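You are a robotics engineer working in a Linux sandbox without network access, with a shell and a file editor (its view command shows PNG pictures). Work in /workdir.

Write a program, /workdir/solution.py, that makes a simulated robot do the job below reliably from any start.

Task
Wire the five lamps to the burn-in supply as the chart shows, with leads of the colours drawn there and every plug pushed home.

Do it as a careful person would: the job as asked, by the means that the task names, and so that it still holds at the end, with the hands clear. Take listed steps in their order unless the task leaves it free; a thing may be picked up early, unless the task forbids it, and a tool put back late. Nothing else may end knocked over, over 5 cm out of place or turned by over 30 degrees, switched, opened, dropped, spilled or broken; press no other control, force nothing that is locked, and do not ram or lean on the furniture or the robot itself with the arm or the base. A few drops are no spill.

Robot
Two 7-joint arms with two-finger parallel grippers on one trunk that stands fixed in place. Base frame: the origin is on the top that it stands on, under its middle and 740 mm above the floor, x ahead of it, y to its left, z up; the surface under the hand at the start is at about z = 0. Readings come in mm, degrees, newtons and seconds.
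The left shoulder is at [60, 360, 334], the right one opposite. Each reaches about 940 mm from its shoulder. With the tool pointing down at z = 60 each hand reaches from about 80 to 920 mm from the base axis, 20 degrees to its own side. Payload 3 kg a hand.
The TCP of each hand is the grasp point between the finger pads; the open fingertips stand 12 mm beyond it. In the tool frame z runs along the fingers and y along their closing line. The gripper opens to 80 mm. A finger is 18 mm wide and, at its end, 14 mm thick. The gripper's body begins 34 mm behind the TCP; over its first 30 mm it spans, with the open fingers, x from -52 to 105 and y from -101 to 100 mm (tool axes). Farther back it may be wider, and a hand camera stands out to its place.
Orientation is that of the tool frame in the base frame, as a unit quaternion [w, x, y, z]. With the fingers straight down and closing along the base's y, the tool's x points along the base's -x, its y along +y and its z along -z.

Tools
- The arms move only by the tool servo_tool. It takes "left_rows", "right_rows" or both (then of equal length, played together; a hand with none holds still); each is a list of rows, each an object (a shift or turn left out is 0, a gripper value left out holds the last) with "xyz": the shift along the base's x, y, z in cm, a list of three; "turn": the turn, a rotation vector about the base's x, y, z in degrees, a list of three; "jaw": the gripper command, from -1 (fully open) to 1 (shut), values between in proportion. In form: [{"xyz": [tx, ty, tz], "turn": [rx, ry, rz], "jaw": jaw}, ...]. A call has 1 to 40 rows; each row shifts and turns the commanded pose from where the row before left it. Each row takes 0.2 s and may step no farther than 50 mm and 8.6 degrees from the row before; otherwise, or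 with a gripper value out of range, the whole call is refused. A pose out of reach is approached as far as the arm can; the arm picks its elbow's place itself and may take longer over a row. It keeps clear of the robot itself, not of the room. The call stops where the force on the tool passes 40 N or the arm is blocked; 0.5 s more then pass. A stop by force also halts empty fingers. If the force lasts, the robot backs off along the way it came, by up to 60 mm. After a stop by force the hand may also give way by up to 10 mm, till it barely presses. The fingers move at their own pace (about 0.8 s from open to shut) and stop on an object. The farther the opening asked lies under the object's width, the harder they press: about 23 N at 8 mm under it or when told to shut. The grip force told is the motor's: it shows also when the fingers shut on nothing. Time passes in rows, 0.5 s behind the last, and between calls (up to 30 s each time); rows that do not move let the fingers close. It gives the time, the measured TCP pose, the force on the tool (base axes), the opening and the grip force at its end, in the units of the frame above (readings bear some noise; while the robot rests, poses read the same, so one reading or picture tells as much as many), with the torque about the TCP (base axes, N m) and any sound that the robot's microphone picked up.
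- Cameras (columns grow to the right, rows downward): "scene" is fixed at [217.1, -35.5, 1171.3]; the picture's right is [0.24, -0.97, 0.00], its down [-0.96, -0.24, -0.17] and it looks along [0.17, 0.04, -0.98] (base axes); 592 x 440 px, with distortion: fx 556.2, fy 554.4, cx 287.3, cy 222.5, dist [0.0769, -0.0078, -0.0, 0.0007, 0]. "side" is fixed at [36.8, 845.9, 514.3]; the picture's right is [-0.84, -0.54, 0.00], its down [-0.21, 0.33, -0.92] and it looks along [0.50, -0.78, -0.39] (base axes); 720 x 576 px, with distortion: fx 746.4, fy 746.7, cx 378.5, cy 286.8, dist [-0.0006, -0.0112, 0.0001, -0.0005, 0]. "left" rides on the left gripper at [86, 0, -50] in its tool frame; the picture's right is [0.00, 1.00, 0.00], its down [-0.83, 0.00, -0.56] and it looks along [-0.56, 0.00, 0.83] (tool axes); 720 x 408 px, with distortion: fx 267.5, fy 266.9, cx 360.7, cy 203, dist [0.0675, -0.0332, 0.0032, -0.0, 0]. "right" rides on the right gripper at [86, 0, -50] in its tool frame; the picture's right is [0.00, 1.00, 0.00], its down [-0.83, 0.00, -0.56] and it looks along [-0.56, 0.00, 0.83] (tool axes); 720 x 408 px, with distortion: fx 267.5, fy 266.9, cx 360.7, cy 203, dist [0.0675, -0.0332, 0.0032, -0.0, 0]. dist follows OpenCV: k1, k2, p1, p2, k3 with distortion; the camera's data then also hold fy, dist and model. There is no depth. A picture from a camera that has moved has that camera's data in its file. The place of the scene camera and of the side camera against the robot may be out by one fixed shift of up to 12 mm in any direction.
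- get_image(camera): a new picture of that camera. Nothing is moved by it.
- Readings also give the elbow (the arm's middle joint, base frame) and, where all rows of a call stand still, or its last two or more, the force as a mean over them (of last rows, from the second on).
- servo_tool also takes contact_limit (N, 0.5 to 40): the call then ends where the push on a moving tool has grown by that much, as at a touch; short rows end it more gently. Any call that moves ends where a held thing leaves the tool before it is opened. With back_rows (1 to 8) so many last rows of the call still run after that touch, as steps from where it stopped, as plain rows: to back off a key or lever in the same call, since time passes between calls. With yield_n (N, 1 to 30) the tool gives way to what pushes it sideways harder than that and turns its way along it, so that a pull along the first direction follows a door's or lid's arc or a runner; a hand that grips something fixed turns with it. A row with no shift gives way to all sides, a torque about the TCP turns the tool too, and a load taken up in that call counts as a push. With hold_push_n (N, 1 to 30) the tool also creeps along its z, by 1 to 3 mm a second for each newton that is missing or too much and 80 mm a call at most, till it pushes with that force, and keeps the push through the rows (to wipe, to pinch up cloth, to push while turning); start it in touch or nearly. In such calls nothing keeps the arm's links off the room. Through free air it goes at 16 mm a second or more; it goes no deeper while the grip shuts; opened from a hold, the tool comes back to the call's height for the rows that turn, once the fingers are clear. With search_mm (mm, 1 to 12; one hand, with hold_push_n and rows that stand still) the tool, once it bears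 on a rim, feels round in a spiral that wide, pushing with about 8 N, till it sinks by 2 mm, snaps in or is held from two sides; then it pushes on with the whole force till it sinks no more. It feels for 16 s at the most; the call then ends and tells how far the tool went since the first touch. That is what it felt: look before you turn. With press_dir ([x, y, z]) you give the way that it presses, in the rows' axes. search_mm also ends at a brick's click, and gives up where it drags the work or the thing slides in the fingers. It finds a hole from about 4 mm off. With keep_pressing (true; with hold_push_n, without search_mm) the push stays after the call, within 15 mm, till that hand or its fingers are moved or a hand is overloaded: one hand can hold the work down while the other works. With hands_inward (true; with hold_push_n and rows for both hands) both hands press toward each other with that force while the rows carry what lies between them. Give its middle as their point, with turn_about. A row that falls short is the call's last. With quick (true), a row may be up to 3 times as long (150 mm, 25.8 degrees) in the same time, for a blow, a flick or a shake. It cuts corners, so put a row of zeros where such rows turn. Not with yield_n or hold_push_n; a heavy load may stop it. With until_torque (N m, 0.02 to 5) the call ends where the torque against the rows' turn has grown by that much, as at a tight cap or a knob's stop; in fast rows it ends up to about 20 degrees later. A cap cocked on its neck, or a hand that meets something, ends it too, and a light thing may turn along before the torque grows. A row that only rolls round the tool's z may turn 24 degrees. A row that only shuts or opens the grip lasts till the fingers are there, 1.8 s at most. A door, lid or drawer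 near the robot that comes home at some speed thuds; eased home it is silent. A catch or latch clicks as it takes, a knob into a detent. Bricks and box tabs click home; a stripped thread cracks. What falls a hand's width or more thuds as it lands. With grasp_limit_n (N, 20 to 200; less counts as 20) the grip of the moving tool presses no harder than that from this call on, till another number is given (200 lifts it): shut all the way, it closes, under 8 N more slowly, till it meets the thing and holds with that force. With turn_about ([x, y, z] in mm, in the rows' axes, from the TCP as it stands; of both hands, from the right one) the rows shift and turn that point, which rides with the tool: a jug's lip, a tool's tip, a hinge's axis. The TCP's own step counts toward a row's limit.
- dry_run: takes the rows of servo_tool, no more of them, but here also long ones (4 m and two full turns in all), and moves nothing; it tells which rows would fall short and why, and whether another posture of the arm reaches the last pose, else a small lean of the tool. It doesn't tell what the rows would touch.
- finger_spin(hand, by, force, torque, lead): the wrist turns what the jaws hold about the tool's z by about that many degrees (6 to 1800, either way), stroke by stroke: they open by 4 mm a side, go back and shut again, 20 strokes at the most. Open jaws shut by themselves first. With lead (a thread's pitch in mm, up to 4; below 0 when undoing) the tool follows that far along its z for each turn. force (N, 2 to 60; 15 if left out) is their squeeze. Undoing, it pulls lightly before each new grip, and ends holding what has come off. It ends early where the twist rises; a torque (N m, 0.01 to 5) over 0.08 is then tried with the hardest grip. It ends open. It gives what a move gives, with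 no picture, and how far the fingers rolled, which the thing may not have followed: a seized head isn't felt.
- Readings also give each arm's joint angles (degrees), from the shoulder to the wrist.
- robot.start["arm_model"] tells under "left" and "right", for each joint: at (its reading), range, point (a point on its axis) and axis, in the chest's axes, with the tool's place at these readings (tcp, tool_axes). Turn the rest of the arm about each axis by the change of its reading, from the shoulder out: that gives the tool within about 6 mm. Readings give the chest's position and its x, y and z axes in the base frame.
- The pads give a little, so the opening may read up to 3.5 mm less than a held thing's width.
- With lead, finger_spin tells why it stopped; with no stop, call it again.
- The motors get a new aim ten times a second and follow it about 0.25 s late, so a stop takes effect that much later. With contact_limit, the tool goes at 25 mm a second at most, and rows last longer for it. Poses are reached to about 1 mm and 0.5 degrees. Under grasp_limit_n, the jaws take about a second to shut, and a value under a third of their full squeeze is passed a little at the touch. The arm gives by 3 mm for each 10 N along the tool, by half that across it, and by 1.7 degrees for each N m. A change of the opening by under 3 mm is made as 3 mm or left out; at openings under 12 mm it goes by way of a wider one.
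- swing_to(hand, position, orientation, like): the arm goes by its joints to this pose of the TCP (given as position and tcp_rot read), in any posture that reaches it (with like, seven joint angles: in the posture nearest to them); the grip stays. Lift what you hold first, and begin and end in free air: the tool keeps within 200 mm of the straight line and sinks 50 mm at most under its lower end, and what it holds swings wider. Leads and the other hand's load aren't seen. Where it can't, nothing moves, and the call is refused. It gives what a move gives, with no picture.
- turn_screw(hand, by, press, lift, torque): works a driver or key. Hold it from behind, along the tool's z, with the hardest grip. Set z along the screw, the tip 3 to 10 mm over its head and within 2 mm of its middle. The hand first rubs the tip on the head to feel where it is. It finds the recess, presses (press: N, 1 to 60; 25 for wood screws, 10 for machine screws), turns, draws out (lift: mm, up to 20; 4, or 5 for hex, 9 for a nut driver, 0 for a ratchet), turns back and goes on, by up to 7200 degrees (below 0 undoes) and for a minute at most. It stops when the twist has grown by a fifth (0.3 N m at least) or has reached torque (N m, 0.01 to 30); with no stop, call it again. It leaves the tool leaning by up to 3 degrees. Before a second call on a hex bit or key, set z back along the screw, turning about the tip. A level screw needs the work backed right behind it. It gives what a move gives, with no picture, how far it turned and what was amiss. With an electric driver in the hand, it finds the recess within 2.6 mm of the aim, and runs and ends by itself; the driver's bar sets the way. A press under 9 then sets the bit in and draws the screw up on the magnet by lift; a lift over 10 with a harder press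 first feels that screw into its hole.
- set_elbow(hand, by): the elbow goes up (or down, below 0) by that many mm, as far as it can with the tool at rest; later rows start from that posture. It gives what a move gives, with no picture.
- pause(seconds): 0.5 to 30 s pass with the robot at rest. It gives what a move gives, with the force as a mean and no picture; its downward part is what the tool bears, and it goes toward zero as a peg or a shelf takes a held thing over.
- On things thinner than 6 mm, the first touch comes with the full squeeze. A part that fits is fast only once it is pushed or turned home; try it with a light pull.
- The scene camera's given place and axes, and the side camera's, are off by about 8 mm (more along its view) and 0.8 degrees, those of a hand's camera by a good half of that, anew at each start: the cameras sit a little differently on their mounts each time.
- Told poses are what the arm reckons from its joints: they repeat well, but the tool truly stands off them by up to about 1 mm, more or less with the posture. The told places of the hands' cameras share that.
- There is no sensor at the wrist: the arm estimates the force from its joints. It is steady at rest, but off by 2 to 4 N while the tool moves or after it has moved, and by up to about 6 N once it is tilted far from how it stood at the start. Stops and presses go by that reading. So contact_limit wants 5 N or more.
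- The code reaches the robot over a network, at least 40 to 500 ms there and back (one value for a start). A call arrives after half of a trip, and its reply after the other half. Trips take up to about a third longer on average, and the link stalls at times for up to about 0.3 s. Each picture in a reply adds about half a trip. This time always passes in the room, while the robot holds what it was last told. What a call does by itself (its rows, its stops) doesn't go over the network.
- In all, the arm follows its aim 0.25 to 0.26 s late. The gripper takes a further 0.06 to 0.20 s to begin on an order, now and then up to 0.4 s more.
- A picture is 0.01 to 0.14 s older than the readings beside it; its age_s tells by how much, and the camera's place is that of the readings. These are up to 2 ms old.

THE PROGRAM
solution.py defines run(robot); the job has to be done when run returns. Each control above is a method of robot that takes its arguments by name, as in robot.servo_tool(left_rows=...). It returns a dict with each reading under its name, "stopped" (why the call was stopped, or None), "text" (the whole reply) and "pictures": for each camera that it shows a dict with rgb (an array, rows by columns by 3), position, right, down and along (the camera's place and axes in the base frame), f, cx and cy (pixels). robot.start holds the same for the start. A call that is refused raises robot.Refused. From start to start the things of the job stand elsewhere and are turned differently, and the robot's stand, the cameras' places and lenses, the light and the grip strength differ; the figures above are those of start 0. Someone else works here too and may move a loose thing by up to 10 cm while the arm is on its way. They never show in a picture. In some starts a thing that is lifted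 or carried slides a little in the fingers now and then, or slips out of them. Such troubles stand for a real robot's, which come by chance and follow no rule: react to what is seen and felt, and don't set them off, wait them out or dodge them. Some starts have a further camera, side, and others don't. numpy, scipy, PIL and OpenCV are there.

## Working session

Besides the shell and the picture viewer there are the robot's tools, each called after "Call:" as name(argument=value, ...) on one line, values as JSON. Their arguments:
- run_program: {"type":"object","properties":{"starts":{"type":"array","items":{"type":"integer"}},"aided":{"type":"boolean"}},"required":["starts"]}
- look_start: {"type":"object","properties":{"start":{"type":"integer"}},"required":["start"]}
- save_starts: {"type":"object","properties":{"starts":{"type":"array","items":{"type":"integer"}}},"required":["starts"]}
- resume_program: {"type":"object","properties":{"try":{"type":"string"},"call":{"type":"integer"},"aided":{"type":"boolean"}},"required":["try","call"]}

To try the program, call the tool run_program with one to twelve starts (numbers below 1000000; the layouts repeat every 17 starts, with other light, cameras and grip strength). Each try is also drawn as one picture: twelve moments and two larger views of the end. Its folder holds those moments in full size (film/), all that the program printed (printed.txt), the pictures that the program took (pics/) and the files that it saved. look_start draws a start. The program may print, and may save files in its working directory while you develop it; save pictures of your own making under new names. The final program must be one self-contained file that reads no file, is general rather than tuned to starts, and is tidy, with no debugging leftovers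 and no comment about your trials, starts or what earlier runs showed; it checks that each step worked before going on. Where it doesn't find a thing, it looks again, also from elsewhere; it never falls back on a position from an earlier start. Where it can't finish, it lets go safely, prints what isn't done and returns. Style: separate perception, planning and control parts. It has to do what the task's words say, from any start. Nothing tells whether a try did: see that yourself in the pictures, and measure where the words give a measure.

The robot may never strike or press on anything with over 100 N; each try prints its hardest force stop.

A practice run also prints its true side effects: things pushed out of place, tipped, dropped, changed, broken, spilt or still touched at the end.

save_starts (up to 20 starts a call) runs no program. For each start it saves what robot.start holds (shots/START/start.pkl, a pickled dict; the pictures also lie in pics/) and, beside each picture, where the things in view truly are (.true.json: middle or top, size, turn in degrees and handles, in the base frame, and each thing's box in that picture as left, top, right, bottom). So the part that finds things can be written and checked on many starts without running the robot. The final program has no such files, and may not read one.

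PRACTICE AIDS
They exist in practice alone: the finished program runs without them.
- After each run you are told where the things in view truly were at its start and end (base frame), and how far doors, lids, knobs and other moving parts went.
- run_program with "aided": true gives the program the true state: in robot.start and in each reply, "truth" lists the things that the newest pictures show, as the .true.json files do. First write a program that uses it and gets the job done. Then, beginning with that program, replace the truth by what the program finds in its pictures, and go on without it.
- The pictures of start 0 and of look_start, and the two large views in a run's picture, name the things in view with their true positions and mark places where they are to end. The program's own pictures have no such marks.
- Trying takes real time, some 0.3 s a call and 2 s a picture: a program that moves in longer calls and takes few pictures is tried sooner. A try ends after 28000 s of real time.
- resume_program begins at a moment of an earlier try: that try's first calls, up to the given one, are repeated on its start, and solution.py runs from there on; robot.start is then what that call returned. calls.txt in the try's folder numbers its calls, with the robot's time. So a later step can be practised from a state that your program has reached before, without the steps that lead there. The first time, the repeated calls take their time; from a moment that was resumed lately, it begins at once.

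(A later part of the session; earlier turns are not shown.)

Call:
resume_program(try="031_start71", call=88, aided=true)

```text
start 71: the program ran to its end; ended at 300 s after 12 calls; force stops 0; side effects: bi black a is still touched; picture: runs/032_start71/film.png
truly, at the start (base frame, mm): red lead middle [343.0, 215.0, 3.0]; red plug middle [463.0, 218.0, 7.0], turned -100.0 degrees; red plug middle [456.0, 174.0, 7.0], turned -100.0 degrees; blue lead middle [276.0, 349.0, 4.0]; blue plug middle [390.0, 314.0, 7.0], turned -115.0 degrees; blue plug middle [370.0, 275.0, 7.0], turned -118.0 degrees; green lead middle [296.0, -266.0, 3.0]; green plug middle [415.0, -283.0, 7.0], turned -108.0 degrees; green plug middle [401.0, -324.0, 7.0], turned -108.0 degrees; black lead middle [266.0, 380.0, 6.0]; black plug middle [373.0, 432.0, 7.0], turned -75.0 degrees; black plug middle [389.0, 380.0, 7.0], turned -84.0 degrees; orange lead middle [401.0, -374.0, 3.0]; orange plug middle [521.0, -364.0, 7.0], turned -96.0 degrees; orange plug middle [516.0, -408.0, 7.0], turned -96.0 degrees; wiring chart middle [659.0, 352.0, 133.0], turned -79.0 degrees
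truly, at the end (base frame, mm): red lead middle [343.0, 215.0, 3.0]; red plug middle [463.0, 218.0, 7.0], turned -100.0 degrees; red plug middle [456.0, 174.0, 7.0], turned -100.0 degrees; blue lead middle [275.0, 373.0, 3.0]; blue plug middle [374.0, 343.0, 7.0], turned -139.0 degrees; blue plug middle [368.0, 275.0, 7.0], turned -130.0 degrees; green lead middle [236.0, 32.0, 25.0]; green plug middle [366.0, -50.0, 40.0], turned -90.0 degrees; green plug middle [199.0, 187.0, 8.0], turned 167.0 degrees; black lead middle [296.0, 425.0, 478.0]; black plug middle [373.0, 432.0, 652.0], turned -75.0 degrees; black plug middle [272.0, 419.0, 264.0], turned 109.0 degrees; orange lead middle [401.0, -374.0, 3.0]; orange plug middle [521.0, -364.0, 7.0], turned -96.0 degrees; orange plug middle [516.0, -408.0, 7.0], turned -96.0 degrees
250 [('blue lead', [281.0, 351.0, 24.0]), ('green lead', [236.0, 32.0, 25.0]), ('green plug', [366.0, -50.0, 40.0]), ('black lead', [289.0, 393.0, 110.0]), ('black plug', [373.0, 432.0, 241.0])]
350 [('blue lead', [310.0, 352.0, 76.0]), ('green lead', [236.0, 32.0, 25.0]), ('green plug', [366.0, -50.0, 40.0]), ('black lead', [317.0, 390.0, 182.0]), ('black plug', [373.0, 432.0, 341.0]), ('black plug', [404.0, 364.0, 15.0])]
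440 [('blue lead', [343.0, 353.0, 98.0]), ('green lead', [236.0, 32.0, 25.0]), ('green plug', [366.0, -50.0, 40.0]), ('black lead', [335.0, 403.0, 254.0]), ('black plug', [373.0, 432.0, 431.0]), ('black plug', [367.0, 373.0, 42.0])]
520 [('green lead', [236.0, 32.0, 25.0]), ('green plug', [366.0, -50.0, 40.0]), ('black lead', [294.0, 427.0, 338.0]), ('black plug', [373.0, 432.0, 511.0]), ('black plug', [263.0, 425.0, 125.0])]
600 [('green lead', [236.0, 32.0, 25.0]), ('green plug', [366.0, -50.0, 40.0]), ('black lead', [308.0, 428.0, 416.0]), ('black plug', [373.0, 432.0, 591.0]), ('black plug', [300.0, 427.0, 201.0])]
660 [('green lead', [236.0, 32.0, 25.0]), ('green plug', [366.0, -50.0, 40.0]), ('black lead', [300.0, 421.0, 477.0]), ('black plug', [373.0, 432.0, 652.0]), ('black plug', [280.0, 410.0, 263.0])]
real time 44 cpu 1
```

```bash
cd /workdir; wc -l src/*.py; cat src/00_head.py src/40_job.py
```

```text
  150 src/00_head.py
   66 src/10_view.py
   73 src/11_supply.py
   55 src/12_chart.py
   92 src/13_leads.py
   81 src/14_scene.py
  448 src/20_plan.py
  123 src/30_arms.py
  373 src/40_job.py
 1461 total
"""Wire the five lamps to the burn-in supply as the chart shows."""
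import re
from collections import Counter, namedtuple
from contextlib import suppress
from heapq import merge
from itertools import chain, islice, product

import cv2
import numpy as np
from scipy.optimize import least_squares, minimize
from scipy.ndimage import map_coordinates
from scipy.spatial import ConvexHull, cKDTree
from scipy.spatial.transform import Rotation

HANDS = ("left", "right")
SIDE = {"left": 1, "right": -1}
COLOURS = ("red", "orange", "green", "blue", "black")
HUES = np.array([0.0, -28.0, -145.0, 103.0])
EDGE_SATURATIONS = (0.55, 0.6, 0.36, 0.63)
UP, NOWHERE = np.array([0.0, 0.0, 1.0]), np.zeros((0, 3))
FINGERTIP_FROM_CAMERA = np.array([0.0, 28.0, 94.0])
FINGERS_DOWN = np.diag([-1.0, 1.0, -1.0])

SOCKET_PITCH = 65.0
SOCKETS = {
    "supply": np.array([[0.0, SOCKET_PITCH * (2 - i), 40.0] for i in range(5)]),
    "lamp": np.array([[80.0, SOCKET_PITCH * (2 - i), 98.0] for i in range(5)]),
}
SOCKET_RADIUS = 7.0
LENS_X, LENS_Z, LENS_RADIUS = 109.0, 132.0, 19.0
CHART_LEAN, CHART_PITCH, CHART_TILES = np.radians(28.0), 66.7, 229.0
CHART_STUBS = {"lamp": 191.0, "supply": 86.0}
PLUG_RADIUS, PLUG_FRONT, PLUG_BACK, PLUG_END, PIN = 7.0, 14.0, 12.0, 24.0, 10.0
CABLE_LENGTH, SHADOW_WIDTH, TRACE_STEP = 400.0, 6.0, 6.0

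SHOULDER, WRIST = np.array([60.0, 360.0, 334.0]), 210.0
GRASP_OPENING, GRASP_HEIGHT, GRASP_BEHIND = 28.0, 14.5, 2.0
CABLE_DROP, CABLE_RECOIL = 88.0, 42.0
CLEARANCE, STAND_OFF = 4.0, 26.0
FAIR_GRASP, WORST_GRASP, MOVING_COST = 4.0, 6.5, 2.0
HANG_HEIGHT, HANG_BEHIND, TOW_HEIGHT = 440.0, 55.0, 110.0
LOOK_HEIGHT, OVER_LAMPS, TRAVEL_HEIGHT, SHOULDER_BERTH = 110.0, 180.0, 320.0, 330.0
SUPPLY_BERTH = (-40.0, 200.0)
SNAG_FORCE, PUSH_FORCE, MOST_STEPS = 12.0, 22.0, 40
PLUG_WIDTHS, CABLE_WIDTHS = (12.0, 14.9), (1.5, 4.4)
PINCH_PITCHES = (0.0, -15.0, 18.0, 32.0)


def other(hand):
    return HANDS[1 - HANDS.index(hand)]


def turn(axis, degrees):
    c, s = np.cos(np.radians(degrees)), np.sin(np.radians(degrees))
    return np.array([[c, -s, 0], [s, c, 0], [0, 0, 1]] if axis == "z" else [[c, 0, s], [0, 1, 0], [-s, 0, c]])


def heading(yaw):
    return np.array([np.cos(np.radians(yaw)), np.sin(np.radians(yaw)), 0.0])


def bearing(vector):
    return float(np.degrees(np.arctan2(vector[1], vector[0])))


def wrap(degrees):
    return (degrees + 180.0) % 360.0 - 180.0


class Frame:
    """A frame standing on the table: an origin and a turn about the vertical."""

    def __init__(self, x, y, yaw):
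        self.origin, self.yaw = np.array([x, y, 0.0]), yaw
        self.axes = turn("z", yaw)

    def world(self, points):
        return np.asarray(points, float) @ self.axes.T + self.origin

    def local(self, points):
        return (np.asarray(points, float) - self.origin) @ self.axes


class Pose(namedtuple("Pose", "xyz yaw pitch", defaults=(0.0, 0.0))):
    """A hand's pose."""

    @property
    def axes(self):
        return turn("z", self.yaw) @ turn("y", self.pitch) @ FINGERS_DOWN

    def shifted(self, shift):
        return self._replace(xyz=np.asarray(self.xyz, float) + shift)

    def at_height(self, z):
        return self._replace(xyz=np.array([self.xyz[0], self.xyz[1], z]))


def pose_at(x, y, z, yaw=0.0, pitch=0.0):
    return Pose(np.array([x, y, z], float), yaw, pitch)


def box(low, high):
    return np.array([[x, y, z] for x in (low[0], high[0]) for y in (low[1], high[1]) for z in (low[2], high[2])], float)


class Solid:
    """A convex obstacle."""

    def __init__(self, corners):
        planes = np.unique(ConvexHull(corners).equations.round(5), axis=0).astype(np.float32)
        self.normals, self.offsets = planes[:, :3], planes[:, 3]

    def clearance(self, points):
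        return (np.asarray(points, np.float32) @ self.normals.T + self.offsets).max(axis=-1)

    def hides(self, eye, points, margin):
        """Which of the points lie behind the solid, or in it, as seen from the eye."""
        enter, leave = np.zeros(points.shape[:-1]), np.ones(points.shape[:-1])
        for normal, offset in zip(self.normals, self.offsets - margin):
            near, far = eye @ normal + offset, points @ normal + offset
            crossing = near / np.where(far == near, 1e-9, near - far)
            if near > 0:
                enter = np.maximum(enter, np.where(far < near, crossing, 2.0))
            else:
                leave = np.minimum(leave, np.where(far > near, crossing, 1.0))
        return enter <= leave


def supply_solids(supply):
    parts = [((0, -173, 0), (171, 173, 69)), ((79, -161, 69), (141, 161, 135)),
             ((17, -199, 0), (45, 199, 12)), ((125, -199, 0), (153, 199, 12))]
    return [Solid(supply.world(box(*part))) for part in parts]


def on_chart(along, up):
    """A point of the chart's face, in the chart's frame."""
    along, up = np.broadcast_arrays(along, up)
    return np.stack([up * np.sin(CHART_LEAN), along, up * np.cos(CHART_LEAN)], -1)


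def chart_solid(chart):
    sides = np.array([-178.0, 246.0])
    return Solid(chart.world(np.vstack([on_chart(sides, 0.0), on_chart(sides, 303.0), on_chart(sides, 0.0) + [195, 0, 0]])))


OPEN_TABLE = Solid(box((-20, -640, 0), (640, 640, 100)))
ROBOT_SOLIDS = [Solid(box((-90, -70, 0), (70, 70, 600)))] + [
    Solid(box((-100, 360 * side - 105, 0), (140, 360 * side + 100, 400))) for side in (1, -1)]


class GiveUp(Exception):
    """The job cannot go on."""


class Job:
    """Runs the work: look, take a plug, push it home, check, and so on till all ten are in."""

    def __init__(self, robot):
        self.arms = Arms(robot)
        self.plan = None
        self.last_hand = "left"

    def view_from(self, hand, pose):
        self.arms.travel(hand, pose, opening=80)
        return self.arms.look(hand)

    def study(self):
        """Find and read the chart, find the supply, and fit both cameras to it."""
        chart, wiring = self.study_chart()
        supply, supplies = self.find_supply(), {}
        for hand in HANDS:
            self.arms.mounts[hand], supplies[hand] = self.calibrate(hand, supply)
            self.last_hand = hand
        self.plan = Planner(supplies, chart, wiring)

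    def study_chart(self):
        for pose in (pose_at(400, 340, 380, 0, -22), pose_at(330, 250, 400, 0, -15), pose_at(450, 450, 380, 0, -22),
                     pose_at(380, 0, 400, 0, -22), pose_at(330, -200, 400, -20, -22)):
            view = self.view_from("left", pose)
            chart = find_chart(view)
            wiring = chart and read_chart(view, chart)
            if wiring:
                return chart, wiring
        raise GiveUp("the chart could not be read")

    def find_supply(self):
        for pose in (pose_at(430, 0, 380, 0, 15), pose_at(430, -150, 400, 0, 10), pose_at(520, 150, 420, 0, 10)):
            supply = find_supply(self.view_from("left", pose))
            if supply:
                return supply
        raise GiveUp("the supply was not found")

    def calibrate(self, hand, supply):
        pictures, side = [], SIDE[hand]
        self.arms.travel(hand, Pose(supply.world([-50, -40 * side, TRAVEL_HEIGHT]), supply.yaw), opening=80)
        for views in (((-50, 0, 175, 0, -15), (-40, 70, 150, -35, -10), (-55, 0, 90, 0, 0), (-50, -60, 150, 10, -10)),
                      ((-70, -30, 120, 0, -10), (-30, -90, 170, 20, -5), (-40, 20, 140, -20, 0))):
            for x, y, z, yaw, pitch in views:
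                pose = Pose(supply.world([x, y * side, z]), supply.yaw + yaw * side, pitch)
                while reach_margin(hand, pose) < 15:
                    pose = pose.shifted(-10 * side * supply.axes[:, 1])
                self.arms.move(hand, pose)
                pictures.append(self.arms.look(hand).picture)
            result = calibrate(pictures, supply)
            if result:
                return result
        raise GiveUp("the supply's sockets were not found")

    def survey(self, wide=False):
        """Map the table in front of the supply and on both sides of it."""
        maps = []
        for hand in (self.last_hand, other(self.last_hand)):
            maps += [TableMap(self.view_from(hand, pose), low, high, 1.5, self.plan.solids())
                     for pose, low, high in self.plan.lookouts(hand, not maps, wide)]
            self.arms.park(hand)
        return Scene(maps, self.plan.supply)

    def close_look(self, hand, height):
        place = self.arms.aim[hand].xyz
        table = TableMap(self.arms.look(hand), place - 120, place + 120, 0.8, self.plan.solids(), height)
        return Scene([table], self.plan.supply)

    def aim_at(self, hold, exact):
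        """Hover over a hold and look at it again from close by. Gives the hold as it is seen now, or None."""
        arms, hand, colour = self.arms, hold.hand, hold.colour
        if not arms.travel(hand, hold.pose.at_height(LOOK_HEIGHT), opening=80):
            return None
        for _ in range(3):
            hover = arms.aim[hand]
            if hold.plug:
                scene = self.close_look(hand, PLUG_RADIUS)
                plug = min(scene.plugs_of(colour), key=lambda plug: np.linalg.norm(plug.xyz - hold.place), default=None)
                seen = plug and self.plan.grasp(scene, plug, hand, exact)
            else:
                seen = self.plan.pinch(self.close_look(hand, 2.0), colour, hand, hold.place, hold.yaw, hold.pose.pitch)
            print("  close", seen)
            if not seen or seen.cost > WORST_GRASP or abs(seen.pose.yaw - hover.yaw) > 60:
                return None
            hold = seen._replace(ahead=hold.ahead)
            if np.linalg.norm((hold.pose.xyz - hover.xyz)[:2]) < 30 and abs(hold.pose.yaw - hover.yaw) < 15:
                return hold
            if not arms.move(hand, hold.pose.at_height(LOOK_HEIGHT)):
                return None
        return None

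    def touch_down(self, hand, pose):
        self.arms.move(hand, pose.shifted(5 * UP), contact_limit=8)
        if not self.arms.move(hand, pose, contact_limit=6, stride=0.8):
            self.arms.move(hand, self.arms.aim[hand].shifted(1.2 * UP))

    def shut_on(self, hold):
        """Lower the fingers round a hold and shut them. Tells whether they hold what they should."""
        arms, hand = self.arms, hold.hand
        if arms.move(hand, hold.pose.shifted(65 * UP), hold.pose.shifted(18 * UP), opening=hold.opening, stride=25):
            self.touch_down(hand, hold.pose if hold.plug else hold.pose.shifted(-3.5 * UP))
            arms.move(hand, opening=0, rest=4)
        return self.holds(hold)

    def holds(self, hold):
        low, high = PLUG_WIDTHS if hold.plug else CABLE_WIDTHS
        return low < self.arms.opening(hold.hand) < high

    def let_go(self, hand, back=0.0, opening=GRASP_OPENING):
        self.arms.move(hand, opening=opening, rest=4)
        clear = self.arms.aim[hand].shifted(-back * heading(self.arms.aim[hand].yaw))
        self.arms.move(hand, clear, clear.shifted(60 * UP), stride=20)

    def take(self, hold, exact):
        """Take a loose plug or a cable. Gives the hold as taken, or None."""
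        self.last_hand = hold.hand
        seen = self.aim_at(hold, exact)
        if seen and self.shut_on(seen):
            return seen
        if seen:
            self.let_go(hold.hand)
        print("MISSED", hold.colour, bool(seen))
        self.plan.failures.append(hold)
        return None

    def take_seated(self, hold):
        """Take hold of a plug in its socket. Tells whether that worked."""
        self.last_hand = hold.hand
        return self.arms.travel(hold.hand, hold.pose.shifted(65 * UP), opening=hold.opening) and self.shut_on(hold)

    def carry(self, hold, poses):
        """Carry a hold through the poses, gently in case the lead is caught. Tells whether it got there.

        At the top of a high way the elbow is raised, or it would stay in the arm's way on the way down.
        """
        self.plan.on_top = hold.colour
        heights = [pose.xyz[2] for pose in poses]
        top = len(poses) - int(np.argmax(heights[::-1]))
        if top < len(poses) and max(heights) > TRAVEL_HEIGHT:
            if not self.carry(hold, poses[:top]):
                return False
            self.arms.raise_elbow(hold.hand)
            poses = poses[top:]
        return self.holds(hold) and self.arms.move(hold.hand, *poses, contact_limit=SNAG_FORCE) and self.holds(hold)

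    def lay(self, hold, way):
        """Carry a hold along a way that ends on the table, and leave it there. Tells whether it got there.

        A cable is let go while it still hangs: pressed down, it springs up and hooks onto a finger.
        """
        if not way:
            return False
        end = way[-1].shifted((18 if hold.plug else max(CABLE_DROP, 0.7 * abs(hold.ahead))) * UP)
        if not self.carry(hold, [*(pose for pose in way[:-1] if pose.xyz[2] > end.xyz[2]), end]):
            return False
        if hold.plug:
            self.touch_down(hold.hand, way[-1])
        self.let_go(hold.hand, opening=GRASP_OPENING if hold.plug else 80)
        return True

    def release(self, hand):
        """Lower whatever a hand still holds till it rests on something, and let go."""
        opening = self.arms.opening(hand)
        if CABLE_WIDTHS[0] < opening < GRASP_OPENING - 8:
            height = GRASP_HEIGHT + (CABLE_DROP if opening < CABLE_WIDTHS[1] else 5)
            self.arms.move(hand, self.arms.aim[hand].at_height(height), contact_limit=8)
        self.let_go(hand)

    def put_back(self, hold, way):
        """Bring a lead that is caught back along its way, and press home the plug that it has tugged at."""
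        tugged = "force" in (self.arms.state["stopped"] or "")
        self.plan.failures.append(hold)
        if not self.lay(hold, retraced([hold.pose, *way], self.arms.position(hold.hand))):
            self.release(hold.hand)
        if tugged and (hold.colour, "supply") in self.plan.plugged:
            self.reseat((hold.colour, "supply"))

    def set_aside(self, scene, hold):
        """Lay a plug that is held before its socket down on the table. Where it is caught, try to put it in instead."""
        start = self.arms.aim[hold.hand]
        layings = self.plan.layings(hold, start, self.plan.landings(scene, hold.colour))
        way = next((way for _, _, way in islice(layings, 8) if self.arms.can(hold.hand, *way)), [])
        if not self.lay(hold, way):
            print("FAILED aside", hold.colour)
            self.plan.failures.append(hold)
            if not (self.carry(hold, retraced([start, *way], self.arms.position(hold.hand))) and self.plug_in(hold)):
                self.release(hold.hand)

    def move_lead(self, hold, landing):
        """Lay a lead out afresh, so that a plug of it can be grasped."""
        print(" tow", hold, landing)
        taken = self.take(hold, exact=False)
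        if taken:
            self.plan.used_spots.append((hold.colour, landing.xyz))
            way = self.plan.laying_way(taken, self.arms.aim[hold.hand], landing)
            if not self.lay(taken, way):
                print("FAILED lay", hold.colour)
                self.put_back(taken, way)

    def rock(self, hand, seat, snaps):
        """Press a plug that jams in its socket's mouth, and tilt it up and down about that till it snaps in."""
        arms, axis = self.arms, heading(seat.yaw)
        mouth = seat.xyz + (PLUG_FRONT + GRASP_BEHIND) * axis - (GRASP_HEIGHT - PLUG_RADIUS) * UP
        for pitch in (0, -7, -14, -21, 0, 7):
            if arms.heard["snap"] == snaps:
                start = arms.aim[hand]
                tilted = start._replace(pitch=pitch)
                arms.press(hand, axis, PUSH_FORCE, tilted._replace(xyz=mouth + tilted.axes @ start.axes.T @ (start.xyz - mouth)),
                           spin=1.5, rest=4)
                print("   pushed again", pitch)

    def regrip(self, hand, seat):
        """Let a plug that sticks halfway settle in its socket, take it farther back and press it."""
        axis = heading(seat.yaw)
        print("REGRIP")
        self.arms.move(hand, opening=GRASP_OPENING - 6, rest=2)
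        self.arms.move(hand, seat.shifted(-7 * axis), stride=5)
        self.arms.move(hand, opening=0, rest=4)
        if self.arms.opening(hand) > PLUG_WIDTHS[0]:
            self.arms.press(hand, axis, PUSH_FORCE, rest=6)

    def push_home(self, hold):
        """Feel the held plug into its socket. Tells whether it snapped in."""
        arms, hand = self.arms, hold.hand
        seat = self.plan.seat(hand, hold.colour)
        axis, snaps = heading(seat.yaw), arms.heard["snap"]

        def short():
            return (seat.xyz - arms.position(hand)) @ axis

        for up in (0, 5, -4):
            if not self.carry(hold, [seat.shifted(up * UP - STAND_OFF * axis)]):
                return False
            arms.look(hand)
            arms.move(hand, seat.shifted(up * UP - (PIN + 4) * axis), stride=2, contact_limit=6)
            arms.press(hand, axis, PUSH_FORCE - 2, rest=3, search_mm=5)
            if arms.state["stopped"] or short() < 7.5:
                self.rock(hand, seat, snaps)
            stuck = short() < 4
            if stuck and arms.heard["snap"] == snaps:
                self.regrip(hand, seat)
            print("   pushed", hold.colour, hand, np.round(Frame(*seat.xyz[:2], seat.yaw).local(arms.position(hand)) - seat.xyz[2] * UP, 1), arms.heard["snap"] - snaps)
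            if arms.heard["snap"] > snaps:
                return True
            arms.move(hand, arms.aim[hand].shifted((short() - STAND_OFF) * axis), stride=10)
            if stuck:
                break
        return False

    def plug_in(self, hold):
        """Push the held plug home and leave it there. Tells whether that worked."""
        if not self.push_home(hold):
            return False
        self.plan.plugged.append((hold.colour, self.plan.next_row(hold.colour)))
        self.let_go(hold.hand, back=15)
        return True

    def connect(self, scene, hold, spot):
        """Take a plug, bring it to its socket and push it home."""
        print(" connect", hold, self.plan.next_row(hold.colour), spot)
        taken = self.take(hold, exact=True)
        if not taken:
            return
        self.arms.look(hold.hand)
        if spot is not None:
            self.plan.used_spots.append((hold.colour, spot))
        way = self.plan.carry_way(taken, spot)
        if not self.carry(taken, way):
            print("FAILED carry", hold.colour)
            self.put_back(taken, way)
        elif self.plug_in(taken):
            self.plan.stuck = []
        else:
            print("FAILED push", hold.colour)
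            self.set_aside(scene, taken)

    def unplug(self, scene, end):
        """Pull a plug out and lay it on the table, drawing its lead out straight."""
        print("UNPLUG", end)
        hold, pops = self.plan.seated_hold(*end), self.arms.heard["pop"]
        if self.take_seated(hold):
            self.arms.move(hold.hand, hold.pose.shifted(-STAND_OFF * heading(hold.yaw)), stride=5)
            self.arms.heard["pop"] = pops
            self.plan.plugged.remove(end)
            self.set_aside(scene, hold._replace(pose=hold.pose.at_height(GRASP_HEIGHT)))
        else:
            self.plan.failures.append(hold)
            self.leave_socket(hold, end)

    def leave_socket(self, hold, end):
        """Open the fingers at a socket; where they had got down and shut on nothing, its plug is out. Tells whether it is."""
        down = self.arms.position(hold.hand)[2] < hold.pose.xyz[2] + 3
        empty = down and self.arms.opening(hold.hand) < PLUG_WIDTHS[0]
        if empty:
            self.plan.plugged.remove(end)
        self.let_go(hold.hand, back=15)
        return empty

    def reseat(self, end):
        """Feel whether a plug is still in its socket, and press it home. Tells whether it had come loose."""
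        hold, snaps = self.plan.seated_hold(*end), self.arms.heard["snap"]
        print(" reseat", end)
        if self.take_seated(hold):
            self.arms.press(hold.hand, heading(hold.yaw), PUSH_FORCE, rest=6)
        return self.leave_socket(hold, end) or self.arms.heard["snap"] > snaps

    def inspect(self):
        """Look whether the plugs are still in, and feel for as many more loose ones as were heard to pop."""
        plan, hand = self.plan, self.last_hand
        pops = self.arms.heard.pop("pop", 0)
        view = self.view_from(hand, Pose(plan.supply.world([65, 0, 330]), plan.supply.yaw, 25))
        cover = {(colour, row): seat_cover(view, plan.supplies[hand], row, plan.wiring[colour][row], colour)
                 for colour, row in plan.plugged}
        print("inspect", pops, [round(value, 2) for value in cover.values()])
        for end in sorted(cover, key=cover.get):
            if cover[end] < 0.1 and end[1] == "supply":
                plan.plugged.remove(end)
                pops -= 1
            elif cover[end] < 0.2 or pops > 0:
                pops -= self.reseat(end)

    def confirm(self):
        """Check all plugs, and press the lamps' ones once more: a tug on a cable can ease them out without a sound."""
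        self.inspect()
        for colour in COLOURS:
            if not self.plan.undone():
                self.reseat((colour, "lamp"))
        return not (self.plan.undone() or self.arms.heard["pop"])

    def step(self):
        """Look at the table and do the most promising thing."""
        plan = self.plan
        for wide, worst in ((False, FAIR_GRASP), (True, WORST_GRASP)):
            scene = self.survey(wide)
            print(" scene", [(p.colour, *np.round(p.xyz[:2]).tolist(), round(p.yaw), round(p.score, 2), len(scene.cable_of(p))) for p in scene.plugs])
            for _, hold, way, spot, landing in islice(plan.tasks(scene, worst, any_lead=wide), 60):
                if self.arms.can(hold.hand, *self.arms.way_to(hold.hand, hold.pose), *way):
                    return self.move_lead(hold, landing) if landing else self.connect(scene, hold, spot)
        end, plan.stuck = plan.to_unplug(scene), plan.wanted()
        if not end:
            raise GiveUp("no way was found to take the remaining leads")
        return self.unplug(scene, end)

    def work(self):
        self.study()
        for steps in range(MOST_STEPS):
            if self.arms.heard["pop"]:
                self.inspect()
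            elif self.plan.undone():
                self.step()
            elif self.confirm():
                print("done in", steps)
                return
        raise GiveUp("too many attempts failed")

    def withdraw(self):
        for hand in (self.last_hand, other(self.last_hand)):
            if self.arms.opening(hand) < GRASP_OPENING - 8:
                self.release(hand)
            self.arms.park(hand)


def run(robot):
    job = Job(robot)
    try:
        job.work()
    except (GiveUp, robot.Refused) as trouble:
        print(f"Not done: {trouble}. Leads not known to be wired:", *(job.plan.undone() if job.plan else COLOURS))
    job.withdraw()
```

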